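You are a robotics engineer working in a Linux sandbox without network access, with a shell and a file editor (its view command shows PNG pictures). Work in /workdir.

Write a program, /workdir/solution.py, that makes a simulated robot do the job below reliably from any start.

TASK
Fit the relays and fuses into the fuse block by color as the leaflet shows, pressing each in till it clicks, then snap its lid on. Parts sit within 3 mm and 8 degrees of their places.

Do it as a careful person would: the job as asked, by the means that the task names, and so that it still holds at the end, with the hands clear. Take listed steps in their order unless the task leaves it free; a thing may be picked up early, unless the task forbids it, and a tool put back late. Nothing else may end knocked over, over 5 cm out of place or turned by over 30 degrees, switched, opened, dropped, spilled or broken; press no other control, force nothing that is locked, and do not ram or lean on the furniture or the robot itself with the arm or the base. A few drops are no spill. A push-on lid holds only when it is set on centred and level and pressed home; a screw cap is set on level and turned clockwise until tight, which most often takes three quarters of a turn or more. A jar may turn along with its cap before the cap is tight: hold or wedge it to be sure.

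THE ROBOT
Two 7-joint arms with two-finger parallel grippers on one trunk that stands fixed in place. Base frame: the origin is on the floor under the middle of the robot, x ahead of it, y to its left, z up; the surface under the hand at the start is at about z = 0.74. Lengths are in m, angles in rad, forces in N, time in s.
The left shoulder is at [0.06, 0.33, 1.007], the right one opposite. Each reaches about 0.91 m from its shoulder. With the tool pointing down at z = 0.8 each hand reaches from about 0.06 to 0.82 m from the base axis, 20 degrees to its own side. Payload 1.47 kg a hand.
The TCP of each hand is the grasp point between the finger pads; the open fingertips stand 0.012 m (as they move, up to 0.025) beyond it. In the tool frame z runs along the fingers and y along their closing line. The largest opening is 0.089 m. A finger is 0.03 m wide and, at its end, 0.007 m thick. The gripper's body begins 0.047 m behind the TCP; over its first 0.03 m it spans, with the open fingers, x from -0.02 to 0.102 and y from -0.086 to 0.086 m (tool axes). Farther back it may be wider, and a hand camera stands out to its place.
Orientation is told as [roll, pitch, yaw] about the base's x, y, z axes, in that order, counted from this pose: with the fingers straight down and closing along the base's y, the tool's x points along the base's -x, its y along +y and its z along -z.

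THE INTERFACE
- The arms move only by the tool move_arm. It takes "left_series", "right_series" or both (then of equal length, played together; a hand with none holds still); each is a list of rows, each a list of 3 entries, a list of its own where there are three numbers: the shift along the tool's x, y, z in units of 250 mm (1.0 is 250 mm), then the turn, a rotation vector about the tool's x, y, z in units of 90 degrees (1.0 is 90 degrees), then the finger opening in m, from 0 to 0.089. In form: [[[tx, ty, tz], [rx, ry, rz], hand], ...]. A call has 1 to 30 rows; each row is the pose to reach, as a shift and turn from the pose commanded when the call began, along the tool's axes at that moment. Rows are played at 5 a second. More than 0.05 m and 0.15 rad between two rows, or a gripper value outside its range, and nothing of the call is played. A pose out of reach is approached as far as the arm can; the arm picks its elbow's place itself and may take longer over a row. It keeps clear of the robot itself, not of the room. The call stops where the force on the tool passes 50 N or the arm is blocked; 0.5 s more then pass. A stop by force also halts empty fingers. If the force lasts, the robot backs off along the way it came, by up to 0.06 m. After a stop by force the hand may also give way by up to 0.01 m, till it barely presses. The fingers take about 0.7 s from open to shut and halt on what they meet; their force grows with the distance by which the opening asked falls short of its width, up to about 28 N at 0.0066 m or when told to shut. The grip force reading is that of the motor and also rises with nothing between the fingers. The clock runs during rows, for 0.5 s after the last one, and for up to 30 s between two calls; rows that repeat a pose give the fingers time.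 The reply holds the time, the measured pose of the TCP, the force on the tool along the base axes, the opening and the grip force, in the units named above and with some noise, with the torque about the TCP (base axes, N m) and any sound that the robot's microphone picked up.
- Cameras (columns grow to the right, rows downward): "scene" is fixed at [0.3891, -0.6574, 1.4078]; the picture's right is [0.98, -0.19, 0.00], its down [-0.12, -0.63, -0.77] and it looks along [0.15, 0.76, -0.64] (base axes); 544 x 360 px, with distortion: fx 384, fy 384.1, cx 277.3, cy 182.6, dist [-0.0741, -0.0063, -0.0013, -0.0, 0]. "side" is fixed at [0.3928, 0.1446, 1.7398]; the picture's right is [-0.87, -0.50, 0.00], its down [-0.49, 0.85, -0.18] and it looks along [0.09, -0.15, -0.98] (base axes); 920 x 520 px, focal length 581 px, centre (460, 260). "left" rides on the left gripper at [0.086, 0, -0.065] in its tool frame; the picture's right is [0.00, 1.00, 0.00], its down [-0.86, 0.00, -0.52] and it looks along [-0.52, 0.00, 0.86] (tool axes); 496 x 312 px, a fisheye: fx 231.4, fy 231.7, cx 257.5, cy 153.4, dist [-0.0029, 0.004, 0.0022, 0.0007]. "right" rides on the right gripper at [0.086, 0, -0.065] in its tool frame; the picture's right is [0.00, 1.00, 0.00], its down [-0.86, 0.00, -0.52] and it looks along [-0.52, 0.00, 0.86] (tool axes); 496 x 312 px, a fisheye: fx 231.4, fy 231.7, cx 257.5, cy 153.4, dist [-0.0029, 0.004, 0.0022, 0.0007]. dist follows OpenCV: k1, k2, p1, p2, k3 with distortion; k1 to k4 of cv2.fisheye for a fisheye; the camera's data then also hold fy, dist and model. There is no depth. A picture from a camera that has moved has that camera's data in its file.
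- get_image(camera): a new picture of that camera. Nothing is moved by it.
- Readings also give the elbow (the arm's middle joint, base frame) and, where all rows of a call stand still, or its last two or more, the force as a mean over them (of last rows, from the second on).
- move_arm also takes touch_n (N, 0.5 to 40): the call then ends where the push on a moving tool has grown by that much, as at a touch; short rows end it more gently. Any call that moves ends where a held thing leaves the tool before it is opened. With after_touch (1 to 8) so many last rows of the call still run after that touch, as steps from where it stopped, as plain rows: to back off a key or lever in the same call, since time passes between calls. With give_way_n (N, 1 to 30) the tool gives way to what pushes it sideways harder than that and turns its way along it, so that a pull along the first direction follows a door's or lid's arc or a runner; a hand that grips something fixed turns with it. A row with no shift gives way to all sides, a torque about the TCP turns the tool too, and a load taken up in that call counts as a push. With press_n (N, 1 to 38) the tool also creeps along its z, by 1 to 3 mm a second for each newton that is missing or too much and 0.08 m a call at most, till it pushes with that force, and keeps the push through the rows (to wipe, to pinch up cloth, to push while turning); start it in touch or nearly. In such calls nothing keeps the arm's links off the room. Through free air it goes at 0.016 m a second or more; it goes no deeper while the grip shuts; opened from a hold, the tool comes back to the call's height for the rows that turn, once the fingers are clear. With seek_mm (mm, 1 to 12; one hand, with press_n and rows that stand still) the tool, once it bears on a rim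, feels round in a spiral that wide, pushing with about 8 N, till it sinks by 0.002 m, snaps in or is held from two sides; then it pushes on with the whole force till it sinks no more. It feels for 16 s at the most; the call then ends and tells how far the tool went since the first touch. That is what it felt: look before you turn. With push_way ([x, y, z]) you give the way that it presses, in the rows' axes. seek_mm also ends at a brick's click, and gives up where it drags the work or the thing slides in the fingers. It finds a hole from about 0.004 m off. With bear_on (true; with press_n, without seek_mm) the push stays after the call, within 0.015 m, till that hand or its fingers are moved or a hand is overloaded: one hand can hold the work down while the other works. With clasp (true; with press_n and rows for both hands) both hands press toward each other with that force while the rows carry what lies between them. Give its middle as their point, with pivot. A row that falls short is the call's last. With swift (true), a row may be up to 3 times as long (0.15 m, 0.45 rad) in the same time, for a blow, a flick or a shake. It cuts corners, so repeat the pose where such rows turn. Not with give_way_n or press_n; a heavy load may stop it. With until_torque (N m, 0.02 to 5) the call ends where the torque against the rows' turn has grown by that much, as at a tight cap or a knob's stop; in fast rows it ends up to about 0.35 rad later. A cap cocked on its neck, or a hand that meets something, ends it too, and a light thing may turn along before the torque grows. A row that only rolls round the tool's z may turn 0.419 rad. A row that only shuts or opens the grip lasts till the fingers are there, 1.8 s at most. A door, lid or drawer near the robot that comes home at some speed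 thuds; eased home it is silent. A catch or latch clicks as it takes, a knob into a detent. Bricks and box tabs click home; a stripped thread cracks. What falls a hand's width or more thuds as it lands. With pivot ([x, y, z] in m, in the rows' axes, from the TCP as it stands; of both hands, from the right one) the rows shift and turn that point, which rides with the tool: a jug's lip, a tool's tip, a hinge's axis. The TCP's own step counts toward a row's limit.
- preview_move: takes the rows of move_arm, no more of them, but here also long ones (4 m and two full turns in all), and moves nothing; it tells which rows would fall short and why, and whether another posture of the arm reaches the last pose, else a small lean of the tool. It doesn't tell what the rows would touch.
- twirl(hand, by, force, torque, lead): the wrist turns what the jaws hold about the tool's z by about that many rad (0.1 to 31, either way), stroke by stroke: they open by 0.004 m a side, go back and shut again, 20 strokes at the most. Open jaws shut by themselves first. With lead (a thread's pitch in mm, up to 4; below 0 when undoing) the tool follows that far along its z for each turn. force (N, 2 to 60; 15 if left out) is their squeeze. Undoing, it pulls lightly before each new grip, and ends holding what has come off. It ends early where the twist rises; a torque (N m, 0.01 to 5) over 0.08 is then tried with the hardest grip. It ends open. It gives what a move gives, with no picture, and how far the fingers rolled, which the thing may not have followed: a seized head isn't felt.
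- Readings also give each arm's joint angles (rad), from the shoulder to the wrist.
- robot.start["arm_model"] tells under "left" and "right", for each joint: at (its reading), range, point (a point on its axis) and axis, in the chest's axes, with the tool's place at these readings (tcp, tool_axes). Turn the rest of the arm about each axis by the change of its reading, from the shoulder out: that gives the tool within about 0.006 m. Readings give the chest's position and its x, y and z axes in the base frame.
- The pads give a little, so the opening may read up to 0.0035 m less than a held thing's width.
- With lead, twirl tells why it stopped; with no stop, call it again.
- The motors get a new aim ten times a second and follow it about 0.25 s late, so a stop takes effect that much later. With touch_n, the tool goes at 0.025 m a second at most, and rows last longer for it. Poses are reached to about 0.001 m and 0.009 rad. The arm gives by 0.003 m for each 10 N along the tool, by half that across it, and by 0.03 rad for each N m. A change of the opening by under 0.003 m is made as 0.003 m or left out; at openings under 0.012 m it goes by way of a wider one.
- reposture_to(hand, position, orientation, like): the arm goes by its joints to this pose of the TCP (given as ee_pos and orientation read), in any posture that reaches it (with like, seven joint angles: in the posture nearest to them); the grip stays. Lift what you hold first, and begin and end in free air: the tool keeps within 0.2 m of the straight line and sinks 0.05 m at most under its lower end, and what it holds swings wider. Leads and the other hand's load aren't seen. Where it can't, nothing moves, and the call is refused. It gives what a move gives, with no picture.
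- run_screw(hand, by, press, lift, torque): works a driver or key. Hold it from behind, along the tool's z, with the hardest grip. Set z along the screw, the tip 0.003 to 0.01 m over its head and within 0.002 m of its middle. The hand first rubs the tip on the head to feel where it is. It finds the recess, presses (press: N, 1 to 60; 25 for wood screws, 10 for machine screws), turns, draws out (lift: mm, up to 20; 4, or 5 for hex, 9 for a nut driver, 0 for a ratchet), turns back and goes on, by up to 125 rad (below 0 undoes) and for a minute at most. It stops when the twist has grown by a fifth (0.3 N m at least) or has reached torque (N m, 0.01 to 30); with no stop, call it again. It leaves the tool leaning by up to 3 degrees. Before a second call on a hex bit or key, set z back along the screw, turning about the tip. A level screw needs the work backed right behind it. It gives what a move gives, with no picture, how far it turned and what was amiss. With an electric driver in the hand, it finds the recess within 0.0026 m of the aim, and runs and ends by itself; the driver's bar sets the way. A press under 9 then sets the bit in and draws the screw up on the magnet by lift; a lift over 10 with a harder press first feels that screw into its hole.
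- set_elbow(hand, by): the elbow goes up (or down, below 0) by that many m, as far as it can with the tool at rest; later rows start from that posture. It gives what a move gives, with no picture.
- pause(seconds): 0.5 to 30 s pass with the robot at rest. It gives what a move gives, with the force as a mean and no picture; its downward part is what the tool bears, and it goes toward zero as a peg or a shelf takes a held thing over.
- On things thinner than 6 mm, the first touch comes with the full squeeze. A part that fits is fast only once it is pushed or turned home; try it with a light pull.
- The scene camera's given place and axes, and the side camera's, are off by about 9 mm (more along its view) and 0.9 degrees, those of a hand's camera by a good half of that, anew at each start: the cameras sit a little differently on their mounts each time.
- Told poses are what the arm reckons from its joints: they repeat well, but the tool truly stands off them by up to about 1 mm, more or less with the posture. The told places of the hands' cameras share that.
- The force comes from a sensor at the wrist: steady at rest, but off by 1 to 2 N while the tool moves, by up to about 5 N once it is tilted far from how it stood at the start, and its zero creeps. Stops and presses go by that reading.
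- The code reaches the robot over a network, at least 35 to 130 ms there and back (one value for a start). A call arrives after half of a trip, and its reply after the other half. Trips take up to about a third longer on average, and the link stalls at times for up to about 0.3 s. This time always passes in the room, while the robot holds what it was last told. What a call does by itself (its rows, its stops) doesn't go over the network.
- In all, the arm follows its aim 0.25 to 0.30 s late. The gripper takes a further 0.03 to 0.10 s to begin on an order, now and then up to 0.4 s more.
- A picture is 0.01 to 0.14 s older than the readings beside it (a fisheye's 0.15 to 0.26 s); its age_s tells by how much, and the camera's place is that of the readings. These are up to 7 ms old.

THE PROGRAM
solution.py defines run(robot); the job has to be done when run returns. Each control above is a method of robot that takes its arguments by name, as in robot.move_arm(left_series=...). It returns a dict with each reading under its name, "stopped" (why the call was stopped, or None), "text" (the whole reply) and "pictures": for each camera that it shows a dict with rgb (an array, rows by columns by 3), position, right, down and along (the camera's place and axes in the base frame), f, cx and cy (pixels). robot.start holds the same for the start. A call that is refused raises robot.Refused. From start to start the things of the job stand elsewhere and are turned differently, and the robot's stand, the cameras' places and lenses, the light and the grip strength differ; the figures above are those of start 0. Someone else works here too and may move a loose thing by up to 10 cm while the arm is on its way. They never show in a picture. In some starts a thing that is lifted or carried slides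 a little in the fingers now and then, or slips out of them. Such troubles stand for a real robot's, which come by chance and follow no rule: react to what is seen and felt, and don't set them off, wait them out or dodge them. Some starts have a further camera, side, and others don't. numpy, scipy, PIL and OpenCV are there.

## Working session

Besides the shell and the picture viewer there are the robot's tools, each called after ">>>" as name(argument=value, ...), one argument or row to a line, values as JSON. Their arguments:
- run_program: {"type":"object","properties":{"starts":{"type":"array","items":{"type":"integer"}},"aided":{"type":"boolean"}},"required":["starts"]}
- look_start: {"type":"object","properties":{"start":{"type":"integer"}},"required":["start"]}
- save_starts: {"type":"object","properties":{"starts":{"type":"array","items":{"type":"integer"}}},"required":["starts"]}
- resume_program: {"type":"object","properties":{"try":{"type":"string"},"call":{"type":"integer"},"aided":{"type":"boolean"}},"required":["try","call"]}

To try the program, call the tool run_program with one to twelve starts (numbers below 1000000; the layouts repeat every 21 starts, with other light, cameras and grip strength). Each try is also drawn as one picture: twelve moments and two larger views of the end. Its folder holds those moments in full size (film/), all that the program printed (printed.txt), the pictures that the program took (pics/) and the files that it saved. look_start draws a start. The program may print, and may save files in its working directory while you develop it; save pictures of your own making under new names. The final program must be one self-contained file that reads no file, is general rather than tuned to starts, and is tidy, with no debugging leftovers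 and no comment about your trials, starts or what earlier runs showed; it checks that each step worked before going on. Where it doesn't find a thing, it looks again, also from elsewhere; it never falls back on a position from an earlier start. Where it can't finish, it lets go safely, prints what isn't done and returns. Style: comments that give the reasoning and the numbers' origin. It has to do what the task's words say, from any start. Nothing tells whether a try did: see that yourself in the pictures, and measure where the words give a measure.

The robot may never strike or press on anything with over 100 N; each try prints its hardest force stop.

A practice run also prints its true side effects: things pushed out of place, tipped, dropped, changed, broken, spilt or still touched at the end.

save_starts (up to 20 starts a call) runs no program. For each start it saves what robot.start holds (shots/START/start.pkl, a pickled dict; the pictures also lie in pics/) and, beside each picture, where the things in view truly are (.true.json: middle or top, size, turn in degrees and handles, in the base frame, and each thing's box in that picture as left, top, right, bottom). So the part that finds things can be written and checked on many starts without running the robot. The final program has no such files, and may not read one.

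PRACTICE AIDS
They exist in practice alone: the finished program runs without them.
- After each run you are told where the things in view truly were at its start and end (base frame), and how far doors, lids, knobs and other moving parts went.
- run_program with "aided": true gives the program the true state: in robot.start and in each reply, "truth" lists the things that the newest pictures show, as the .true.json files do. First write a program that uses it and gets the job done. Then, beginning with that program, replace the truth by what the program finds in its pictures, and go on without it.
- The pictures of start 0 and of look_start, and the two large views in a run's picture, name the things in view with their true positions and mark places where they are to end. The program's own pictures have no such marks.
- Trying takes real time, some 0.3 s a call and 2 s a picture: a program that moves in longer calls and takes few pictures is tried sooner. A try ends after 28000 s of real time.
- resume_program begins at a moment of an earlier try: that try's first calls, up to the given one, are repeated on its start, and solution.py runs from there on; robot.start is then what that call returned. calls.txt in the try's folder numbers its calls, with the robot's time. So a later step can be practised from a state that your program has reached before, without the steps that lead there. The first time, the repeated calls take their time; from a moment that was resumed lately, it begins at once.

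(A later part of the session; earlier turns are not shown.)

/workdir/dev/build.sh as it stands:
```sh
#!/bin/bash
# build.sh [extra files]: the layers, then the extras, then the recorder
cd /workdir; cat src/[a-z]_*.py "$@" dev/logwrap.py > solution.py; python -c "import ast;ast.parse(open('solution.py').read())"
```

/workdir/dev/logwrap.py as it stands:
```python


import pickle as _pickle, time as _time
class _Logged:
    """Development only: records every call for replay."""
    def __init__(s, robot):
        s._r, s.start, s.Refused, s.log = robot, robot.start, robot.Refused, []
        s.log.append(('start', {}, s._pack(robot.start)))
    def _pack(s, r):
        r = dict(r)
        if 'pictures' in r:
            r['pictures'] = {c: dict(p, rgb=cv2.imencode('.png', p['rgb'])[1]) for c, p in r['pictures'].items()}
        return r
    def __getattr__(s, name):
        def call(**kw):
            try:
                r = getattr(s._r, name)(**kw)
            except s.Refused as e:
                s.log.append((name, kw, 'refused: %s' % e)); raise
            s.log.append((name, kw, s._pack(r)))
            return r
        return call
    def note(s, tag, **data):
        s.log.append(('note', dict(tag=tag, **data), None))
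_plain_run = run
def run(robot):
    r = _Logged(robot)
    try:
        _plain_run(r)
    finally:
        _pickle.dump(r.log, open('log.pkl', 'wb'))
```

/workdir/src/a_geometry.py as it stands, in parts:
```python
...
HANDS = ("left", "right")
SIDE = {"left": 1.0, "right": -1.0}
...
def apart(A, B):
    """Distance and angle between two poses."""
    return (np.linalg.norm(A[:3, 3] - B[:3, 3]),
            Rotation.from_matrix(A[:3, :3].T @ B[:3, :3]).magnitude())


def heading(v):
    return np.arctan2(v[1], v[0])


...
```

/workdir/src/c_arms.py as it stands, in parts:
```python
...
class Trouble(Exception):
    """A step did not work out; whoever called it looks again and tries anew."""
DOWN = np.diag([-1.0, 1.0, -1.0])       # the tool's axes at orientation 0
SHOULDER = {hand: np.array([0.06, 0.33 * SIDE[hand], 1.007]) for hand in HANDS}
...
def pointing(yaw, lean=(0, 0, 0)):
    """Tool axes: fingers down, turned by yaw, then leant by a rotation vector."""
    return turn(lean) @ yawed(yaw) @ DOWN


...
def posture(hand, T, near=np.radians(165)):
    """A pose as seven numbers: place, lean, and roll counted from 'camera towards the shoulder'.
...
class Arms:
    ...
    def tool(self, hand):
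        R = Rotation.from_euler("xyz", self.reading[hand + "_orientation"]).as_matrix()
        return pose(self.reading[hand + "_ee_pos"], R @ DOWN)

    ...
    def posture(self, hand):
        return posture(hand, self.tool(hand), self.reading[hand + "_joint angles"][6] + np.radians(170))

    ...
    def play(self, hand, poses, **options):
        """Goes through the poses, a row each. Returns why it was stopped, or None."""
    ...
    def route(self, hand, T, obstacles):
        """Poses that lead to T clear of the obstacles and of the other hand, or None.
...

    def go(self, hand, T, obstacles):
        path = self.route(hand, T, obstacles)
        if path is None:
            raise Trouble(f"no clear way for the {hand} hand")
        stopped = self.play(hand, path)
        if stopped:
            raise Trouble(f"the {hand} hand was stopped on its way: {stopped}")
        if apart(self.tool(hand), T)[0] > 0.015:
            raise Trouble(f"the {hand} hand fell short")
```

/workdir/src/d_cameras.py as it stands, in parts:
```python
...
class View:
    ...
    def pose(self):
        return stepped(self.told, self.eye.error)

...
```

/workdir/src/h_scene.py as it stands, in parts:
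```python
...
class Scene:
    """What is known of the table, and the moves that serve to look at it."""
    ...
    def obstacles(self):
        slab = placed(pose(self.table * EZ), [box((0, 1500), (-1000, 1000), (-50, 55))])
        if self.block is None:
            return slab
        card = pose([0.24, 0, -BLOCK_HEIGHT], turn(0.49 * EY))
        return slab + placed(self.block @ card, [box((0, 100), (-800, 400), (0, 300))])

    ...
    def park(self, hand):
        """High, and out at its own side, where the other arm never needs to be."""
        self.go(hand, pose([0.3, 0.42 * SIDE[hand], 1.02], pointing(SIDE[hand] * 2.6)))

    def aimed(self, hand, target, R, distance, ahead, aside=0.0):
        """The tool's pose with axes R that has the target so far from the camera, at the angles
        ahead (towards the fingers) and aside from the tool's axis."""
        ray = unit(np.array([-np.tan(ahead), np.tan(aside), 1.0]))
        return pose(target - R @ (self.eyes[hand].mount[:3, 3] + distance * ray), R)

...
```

```bash
cd /workdir; cat > dev/exp.py <<'E'


def run(robot):
    s = Scene(robot); A = s.arms
    def show(h, tag):
        r = A.reading; print(tag, r['t'], r[h + '_ee_pos'], np.round(r[h + '_joint angles'], 2), r[h + '_elbow'], r['stopped'], [l[:150] for l in r['text'].splitlines() if not l.startswith(('t:','left_','right_','chest','left joints','right joints'))])
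    def rp(h, T):
        q = posture(h, T); az = heading(T[:3, 3] - 0.247 * T[:3, 2] - SHOULDER[h])
        try:
            A.reading = robot.reposture_to(hand=h, position=T[:3, 3].tolist(), orientation=Rotation.from_matrix(T[:3, :3] @ DOWN).as_euler('xyz').tolist(),
                                       like=[-SIDE[h] * az, 0, 0, 1.8, 0, 1.3, q[6] - np.pi])
        except robot.Refused as e: print('refused', e)
        show(h, 'rp %.1f' % (apart(A.tool(h), T)[0] * 1e3))
    for h in HANDS:
        S = SIDE[h]
        P = [pose([x, y * S, z], pointing(S * a)) for x, y, z, a in ((0.35, 0.45, 1.0, 2.6), (0.6, 0.2, 0.88, 2), (0.68, 0.05, 0.88, 4.5), (0.35, 0.1, 0.88, 0.5), (0.55, -0.1, 0.88, 3), (0.35, 0.45, 1.0, 2.6), (0.7, 0.3, 0.88, 5.5), (0.3, 0.25, 0.88, 1), (0.68, 0.05, 0.88, 2), (0.35, 0.45, 1.0, 2.6))]
        if h == 'left':
            s.park('right')
            for T in P: rp(h, T)
        else:
            for T in P:
                try: s.go(h, T)
                except Trouble as e: print(e)
                show(h, 'go')
                try: A.reading = robot.set_elbow(hand=h, by=0.1)
                except robot.Refused as e: print('refused', e)
                show(h, '   elbow')
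E
dev/build.sh dev/exp.py
```

```text
(no output)
```

>>> run_program(
  starts=[0],
)

```text
start 0: the program ran to its end; ended at 103 s after 37 calls; force stops 0; side effects: none; picture: runs/013_start0/film.png
truly, at the start (base frame, m): red fuse middle [0.633, 0.235, 0.762], turned 0.0 degrees; yellow fuse middle [0.455, 0.097, 0.744], turned 133.0 degrees; blue fuse middle [0.647, 0.313, 0.744], turned 99.0 degrees; green fuse middle [0.553, 0.235, 0.762], turned 0.0 degrees; brown fuse middle [0.332, 0.065, 0.744], turned 141.0 degrees; orange fuse middle [0.611, 0.163, 0.744], turned 48.0 degrees; white fuse middle [0.728, 0.181, 0.744], turned -176.0 degrees; black relay middle [0.672, -0.282, 0.754], turned -45.0 degrees; grey relay middle [0.577, -0.293, 0.754], turned -8.0 degrees; black relay middle [0.506, -0.249, 0.754], turned -10.0 degrees; purple relay middle [0.735, -0.245, 0.748], turned 6.0 degrees; teal relay middle [0.449, -0.034, 0.748], turned -111.0 degrees; fuse block lid middle [0.7, 0.03, 0.767], turned -90.0 degrees; spacer sleeve middle [0.503, -0.39, 0.751], turned -90.0 degrees; carbon drag washer middle [0.58, -0.393, 0.761], turned -90.0 degrees; decoy wing middle [0.466, 0.6, 0.759], turned -180.0 degrees
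truly, at the end (base frame, m): red fuse middle [0.633, 0.235, 0.762], turned 0.0 degrees; yellow fuse middle [0.455, 0.097, 0.744], turned 133.0 degrees; blue fuse middle [0.647, 0.313, 0.744], turned 99.0 degrees; green fuse middle [0.553, 0.235, 0.762], turned 0.0 degrees; brown fuse middle [0.332, 0.065, 0.744], turned 141.0 degrees; orange fuse middle [0.611, 0.163, 0.744], turned 48.0 degrees; white fuse middle [0.728, 0.181, 0.744], turned -176.0 degrees; black relay middle [0.672, -0.282, 0.754], turned -45.0 degrees; grey relay middle [0.577, -0.293, 0.754], turned -8.0 degrees; black relay middle [0.506, -0.249, 0.754], turned -10.0 degrees; purple relay middle [0.735, -0.245, 0.748], turned 6.0 degrees; teal relay middle [0.449, -0.034, 0.748], turned -111.0 degrees; fuse block lid middle [0.7, 0.03, 0.767], turned -90.0 degrees; main gear middle [0.503, -0.465, 0.744], turned -90.0 degrees; spacer sleeve middle [0.503, -0.39, 0.751], turned -90.0 degrees; decoy wing middle [0.466, 0.6, 0.759], turned -180.0 degrees
6, 0.881] [ 0.22  0.37  0.02  1.82 -0.01  0.96 -0.9 ] [0.2111, -0.295, 1.2611] None ['right hand out of reach, approached as far as the arm can: row 1']
go 55.4 [0.6796, -0.0499, 0.8789] [ 0.6   0.88 -0.32  1.03  0.25  1.27  1.67] [0.281, -0.1991, 1.1559] None []
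   elbow 56.3 [0.6797, -0.0499, 0.8794] [ 0.6   0.87 -0.32  1.03  0.25  1.27  1.67] [0.281, -0.1991, 1.1569] None ['right hand out of reach, approached as far as the arm can: row 1']
go 64.2 [0.3503, -0.0984, 0.8805] [ 0.55 -0.2   0.12  2.52  0.03  0.82 -1.99] [0.0501, -0.3289, 1.3049] None []
   elbow 65.1 [0.3503, -0.0985, 0.8805] [ 0.55 -0.2   0.12  2.52  0.03  0.82 -1.99] [0.0498, -0.329, 1.3039] None ['right hand out of reach, approached as far as the arm can: row 1']
go 70.7 [0.5505, 0.0999, 0.8808] [ 0.78  0.72 -0.09  1.27  0.06  1.16  0.54] [0.2278, -0.1701, 1.1931] None []
   elbow 71.6 [0.5504, 0.0996, 0.8806] [ 0.78  0.72 -0.09  1.27  0.06  1.16  0.54] [0.2281, -0.17, 1.194] None ['right hand out of reach, approached as far as the arm can: row 1']
go 75.7 [0.347, -0.4494, 0.9988] [ 0.26 -0.68 -0.53  2.45 -0.33  1.31 -0.61] [-0.0761, -0.394, 1.2642] None []
   elbow 76.9 [0.3476, -0.4488, 0.9987] [-0.16 -0.58 -0.19  2.47 -0.11  1.25 -0.83] [-0.058, -0.3209, 1.28] None ['right hand out of reach, approached as far as the arm can: row 1']
go 83.1 [0.6995, -0.2998, 0.8795] [ 0.08  0.67 -0.04  1.35  0.03  1.13  2.39] [0.282, -0.3151, 1.204] None []
   elbow 84.0 [0.6994, -0.2996, 0.8796] [ 0.08  0.67 -0.04  1.35  0.03  1.13  2.39] [0.282, -0.3152, 1.2051] None ['right hand out of reach, approached as far as the arm can: row 1']
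go 92.8 [0.2999, -0.2495, 0.8812] [ 0.26 -0.69  0.06  2.88  0.05  0.94 -1.86] [-0.0809, -0.3649, 1.267] None []
   elbow 93.7 [0.3, -0.2495, 0.8813] [ 0.26 -0.69  0.06  2.88  0.05  0.94 -1.86] [-0.0809, -0.3649, 1.267] None ['right hand out of reach, approached as far as the arm can: row 1']
go 96.9 [0.6807, -0.0503, 0.8789] [ 0.37  0.86  0.1   1.03 -0.08  1.26 -0.68] [0.297, -0.233, 1.1591] None []
   elbow 97.8 [0.6804, -0.0504, 0.8787] [ 0.37  0.86  0.1   1.04 -0.08  1.25 -0.68] [0.2962, -0.2329, 1.1599] None ['right hand out of reach, approached as far as the arm can: row 1']
go 101.6 [0.3495, -0.4506, 0.9989] [-0.15 -0.57 -0.2   2.46 -0.11  1.25 -0.83] [-0.0559, -0.323, 1.281] None []
   elbow 102.6 [0.35, -0.4505, 0.9989] [-0.15 -0.57 -0.2   2.46 -0.11  1.25 -0.83] [-0.0559, -0.323, 1.281] None ['right hand out of reach, approached as far as the arm can: row 1']
```

```bash
cd /workdir; head -14 runs/013_start0/printed.txt
```

```text
rp 0.6 8.8 [0.3494, 0.4502, 1.0001] [ 0.06 -0.61 -0.37  2.45 -0.22  1.27 -0.72] [-0.0672, 0.357, 1.2749] None []
rp 1.0 11.5 [0.6004, 0.2009, 0.88] [ 0.26  0.37 -0.02  1.82  0.01  0.96 -0.91] [0.21, 0.2921, 1.2609] None []
rp 0.9 16.1 [0.6801, 0.0508, 0.8804] [ 0.44  0.85 -0.02  1.03  0.02  1.26  1.77] [0.292, 0.224, 1.16] None []
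rp 0.6 21.1 [0.3497, 0.1, 0.8805] [ 0.87 -0.21 -0.19  2.53 -0.06  0.82 -1.92] [0.0611, 0.3452, 1.3039] None []
rp 0.6 24.7 [0.5504, -0.1004, 0.8801] [ 0.73  0.71 -0.02  1.27  0.02  1.16  0.57] [0.2331, 0.1759, 1.1942] None []
rp 0.1 27.1 [0.35, 0.4499, 1.0001] [ 0.15 -0.63 -0.44  2.45 -0.26  1.28 -0.67] [-0.0689, 0.372, 1.272] None []
rp 0.7 31.4 [0.7003, 0.3005, 0.8804] [ 0.08  0.67 -0.06  1.35  0.04  1.13  2.38] [0.2822, 0.3141, 1.2041] None []
rp 0.4 37.3 [0.3, 0.2502, 0.8803] [-0.3  -0.83  0.64  2.86  0.52  1.06 -2.25] [-0.1089, 0.246, 1.237] None []
rp 0.8 40.2 [0.6805, 0.0495, 0.8797] [ 0.41  0.86  0.02  1.03 -0.02  1.26 -0.7 ] [0.294, 0.226, 1.1591] None []
rp 0.3 42.8 [0.3497, 0.4501, 1.0001] [ 0.05 -0.6  -0.36  2.45 -0.21  1.27 -0.73] [-0.065, 0.3551, 1.276] None []
go 44.2 [0.3496, -0.4506, 0.9998] [ 0.4  -0.71 -0.62  2.44 -0.4   1.34 -0.54] [-0.075, -0.4199, 1.256] None []
   elbow 45.5 [0.3495, -0.4501, 0.9997] [-0.12 -0.58 -0.22  2.46 -0.13  1.25 -0.81] [-0.0572, -0.3269, 1.2801] None ['right hand out of reach, approached as far as the arm can: row 1']
go 48.7 [0.6011, -0.2002, 0.8809] [ 0.22  0.37  0.02  1.81 -0.01  0.96 -0.9 ] [0.2111, -0.295, 1.2611] None []
   elbow 49.6 [0.6009, -0.2006, 0.881] [ 0.22  0.37  0.02  1.82 -0.01  0.96 -0.9 ] [0.2111, -0.295, 1.2611] None ['right hand out of reach, approached as far as the arm can: row 1']
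```

```bash
cd /workdir; python - <<'E'
p='/workdir/src/c_arms.py'; s=open(p).read()
a=s.index('    def go(self, hand, T, obstacles):')
s=s[:a]+'''    def travel(self, hand, T, obstacles):
        path = self.route(hand, T, obstacles)
        if path is None:
            raise Trouble(f"no clear way for the {hand} hand")
        stopped = self.play(hand, path)
        if stopped:
            raise Trouble(f"the {hand} hand was stopped on its way: {stopped}")
        if self.swivel(hand) > 0.45:
            self.reading = self.robot.set_elbow(hand=hand, by=0.1)

    def swivel(self, hand):
        """The third joint: 0 with the elbow up. Left to itself it drifts till a joint meets its stop."""
        return abs(self.reading[hand + "_joint angles"][2])

    def park(self, hand, obstacles):
        """High, and out at its own side, where the other arm never needs to be."""
        T = pose([0.38, 0.45 * SIDE[hand], 1.0], pointing(np.pi))
        if apart(self.tool(hand), T)[0] > 0.01:
            self.travel(hand, T, obstacles)
        if self.swivel(hand) > 0.7:
            self.reading = self.robot.reposture_to(hand=hand, position=T[:3, 3].tolist(),
                                                   orientation=[0, 0, np.pi], like=[-0.36, -0.5, 0, 2.4, 0, 1.2, 0])

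    def go(self, hand, T, obstacles):
        self.travel(hand, T, obstacles)
        if self.swivel(hand) > 1.3 or apart(self.tool(hand), T)[0] > 0.01:
            self.park(hand, obstacles)
            self.travel(hand, T, obstacles)
        off, twist = apart(self.tool(hand), T)
        if off > 0.01 or twist > 0.08:
            raise Trouble(f"the {hand} hand fell short")
'''
open(p,'w').write(s)
p='/workdir/src/h_scene.py'; s=open(p).read()
a=s.index('        """High, and out at'); b=s.index('    def aimed(')
s=s[:a]+'        self.arms.park(hand, self.obstacles())\n\n'+s[b:]
open(p,'w').write(s)
E
dev/build.sh dev/collect.py
```

```text
(no output)
```

>>> run_program(
  starts=[7,14,1],
  aided=true,
)

```text
start 7: the program ran to its end; ended at 214 s after 173 calls; force stops 0; side effects: none; picture: runs/014_start7/film.png
truly, at the start (base frame, m): red fuse middle [0.622, 0.16, 0.744], turned -136.0 degrees; yellow fuse middle [0.464, -0.01, 0.744], turned 148.0 degrees; blue fuse middle [0.744, 0.025, 0.744], turned -30.0 degrees; green fuse middle [0.594, 0.046, 0.744], turned 17.0 degrees; brown fuse middle [0.503, 0.124, 0.744], turned -13.0 degrees; orange fuse middle [0.677, 0.017, 0.744], turned -166.0 degrees; white fuse middle [0.768, 0.148, 0.744], turned 171.0 degrees; black relay middle [0.596, -0.411, 0.754], turned -170.0 degrees; grey relay middle [0.585, -0.325, 0.764], turned 0.0 degrees; black relay middle [0.476, -0.256, 0.754], turned 62.0 degrees; purple relay middle [0.747, -0.408, 0.748], turned 23.0 degrees; teal relay middle [0.54, -0.252, 0.748], turned 132.0 degrees; fuse block lid middle [0.727, -0.161, 0.767], turned -93.0 degrees
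truly, at the end (base frame, m): red fuse middle [0.622, 0.16, 0.744], turned -136.0 degrees; yellow fuse middle [0.464, -0.01, 0.744], turned 148.0 degrees; blue fuse middle [0.744, 0.025, 0.744], turned -30.0 degrees; green fuse middle [0.594, 0.046, 0.744], turned 17.0 degrees; brown fuse middle [0.503, 0.124, 0.744], turned -13.0 degrees; orange fuse middle [0.677, 0.017, 0.744], turned -166.0 degrees; white fuse middle [0.768, 0.148, 0.744], turned 171.0 degrees; black relay middle [0.596, -0.411, 0.754], turned -170.0 degrees; grey relay middle [0.585, -0.325, 0.764], turned 0.0 degrees; black relay middle [0.474, -0.181, 0.754], turned 60.0 degrees; purple relay middle [0.747, -0.408, 0.748], turned 23.0 degrees; teal relay middle [0.54, -0.252, 0.748], turned 132.0 degrees; fuse block lid middle [0.727, -0.161, 0.767], turned -93.0 degrees; decoy battery middle [0.763, 0.371, 0.757], turned 0.0 degrees; decoy battery middle [0.763, 0.433, 0.757], turned 0.0 degrees; spacer sleeve middle [0.553, -0.54, 0.751], turned -90.0 degrees
left [ 0.5903 -0.1196  0.7699] 0.04 [ -2.5  -2.1  -2.  -10.7  -8.4   8.7] 40.0
right [ 0.5918 -0.1204  0.7707] -0.14 [-0.5  3.3  4.  -9.5  3.3 13.1] 99.1
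done 213.7

start 14: the program ran to its end; ended at 232 s after 175 calls; force stops 0; side effects: none; picture: runs/014_start14/film.png
truly, at the start (base frame, m): red fuse middle [0.724, 0.354, 0.744], turned 93.0 degrees; yellow fuse middle [0.481, 0.223, 0.744], turned -88.0 degrees; blue fuse middle [0.79, 0.322, 0.744], turned -66.0 degrees; green fuse middle [0.589, 0.222, 0.749], turned 112.0 degrees; brown fuse middle [0.421, 0.282, 0.744], turned 54.0 degrees; orange fuse middle [0.582, 0.344, 0.744], turned -112.0 degrees; white fuse middle [0.729, 0.241, 0.744], turned 139.0 degrees; black relay middle [0.701, -0.125, 0.764], turned 0.0 degrees; grey relay middle [0.577, -0.08, 0.754], turned -120.0 degrees; black relay middle [0.459, -0.087, 0.754], turned 172.0 degrees; purple relay middle [0.758, -0.08, 0.748], turned 124.0 degrees; teal relay middle [0.65, -0.058, 0.748], turned 55.0 degrees; fuse block lid middle [0.747, 0.082, 0.767], turned -88.0 degrees; spacer sleeve middle [0.553, -0.34, 0.751], turned -90.0 degrees; carbon drag washer middle [0.63, -0.343, 0.761], turned -90.0 degrees; main gear middle [0.553, -0.415, 0.744], turned -90.0 degrees
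truly, at the end (base frame, m): red fuse middle [0.724, 0.354, 0.744], turned 93.0 degrees; yellow fuse middle [0.481, 0.223, 0.744], turned -88.0 degrees; blue fuse middle [0.79, 0.322, 0.744], turned -66.0 degrees; green fuse middle [0.589, 0.222, 0.749], turned 112.0 degrees; brown fuse middle [0.421, 0.282, 0.744], turned 54.0 degrees; orange fuse middle [0.582, 0.344, 0.744], turned -112.0 degrees; white fuse middle [0.729, 0.241, 0.744], turned 139.0 degrees; black relay middle [0.701, -0.125, 0.764], turned 0.0 degrees; grey relay middle [0.577, -0.08, 0.754], turned -120.0 degrees; black relay middle [0.43, -0.145, 0.754], turned 174.0 degrees; purple relay middle [0.758, -0.08, 0.748], turned 124.0 degrees; teal relay middle [0.65, -0.058, 0.748], turned 55.0 degrees; fuse block lid middle [0.747, 0.082, 0.767], turned -88.0 degrees; decoy battery middle [0.763, 0.571, 0.757], turned 0.0 degrees; main gear middle [0.553, -0.415, 0.744], turned -90.0 degrees; fuse block leaflet middle [0.925, 0.085, 0.873], turned -90.0 degrees
left [0.5904 0.0806 0.7696] 0.06 [-0.4 -3.9  3.9  0.3  0.7 -8.7] 55.5
right [0.5899 0.0799 0.7704] -0.04 [-1.4  1.2  5.   0.1  6.8  4.9] 116.9
done 231.7

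start 1: the program ran to its end; ended at 241 s after 179 calls; force stops 0; side effects: none; picture: runs/014_start1/film.png
truly, at the start (base frame, m): red fuse middle [0.697, 0.195, 0.744], turned 168.0 degrees; yellow fuse middle [0.404, 0.098, 0.744], turned 19.0 degrees; blue fuse middle [0.755, 0.189, 0.744], turned 65.0 degrees; green fuse middle [0.524, 0.164, 0.748], turned 151.0 degrees; brown fuse middle [0.312, 0.131, 0.744], turned -169.0 degrees; orange fuse middle [0.613, 0.127, 0.744], turned -62.0 degrees; white fuse middle [0.639, 0.187, 0.744], turned -102.0 degrees; black relay middle [0.611, -0.275, 0.754], turned 87.0 degrees; grey relay middle [0.47, -0.249, 0.754], turned -162.0 degrees; black relay middle [0.343, -0.165, 0.754], turned 43.0 degrees; purple relay middle [0.757, -0.263, 0.748], turned 2.0 degrees; teal relay middle [0.633, -0.211, 0.748], turned 6.0 degrees; fuse block lid middle [0.7, 0.03, 0.767], turned -90.0 degrees
truly, at the end (base frame, m): red fuse middle [0.697, 0.195, 0.744], turned 168.0 degrees; yellow fuse middle [0.404, 0.098, 0.744], turned 19.0 degrees; blue fuse middle [0.755, 0.189, 0.744], turned 65.0 degrees; green fuse middle [0.524, 0.164, 0.748], turned 151.0 degrees; brown fuse middle [0.312, 0.131, 0.744], turned -169.0 degrees; orange fuse middle [0.613, 0.127, 0.744], turned -62.0 degrees; white fuse middle [0.639, 0.187, 0.744], turned -102.0 degrees; black relay middle [0.611, -0.275, 0.754], turned 87.0 degrees; grey relay middle [0.47, -0.249, 0.754], turned -162.0 degrees; black relay middle [0.343, -0.165, 0.754], turned 43.0 degrees; purple relay middle [0.757, -0.263, 0.748], turned 2.0 degrees; teal relay middle [0.633, -0.211, 0.748], turned 6.0 degrees; fuse block lid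 middle [0.7, 0.03, 0.767], turned -90.0 degrees; main gear middle [0.503, -0.465, 0.744], turned -90.0 degrees; spacer sleeve middle [0.503, -0.39, 0.751], turned -90.0 degrees; steel drag washer middle [0.58, -0.457, 0.761], turned -90.0 degrees
left [0.5399 0.0292 0.7701] -0.15 [  1.7   1.4  -6.5 -10.   -9.7  11.5] 43.2
right [0.5398 0.0289 0.7695] -0.01 [ 2.  -0.1 -0.4 -7.5 -1.7 -2.1] 106.8
done 241.2
```

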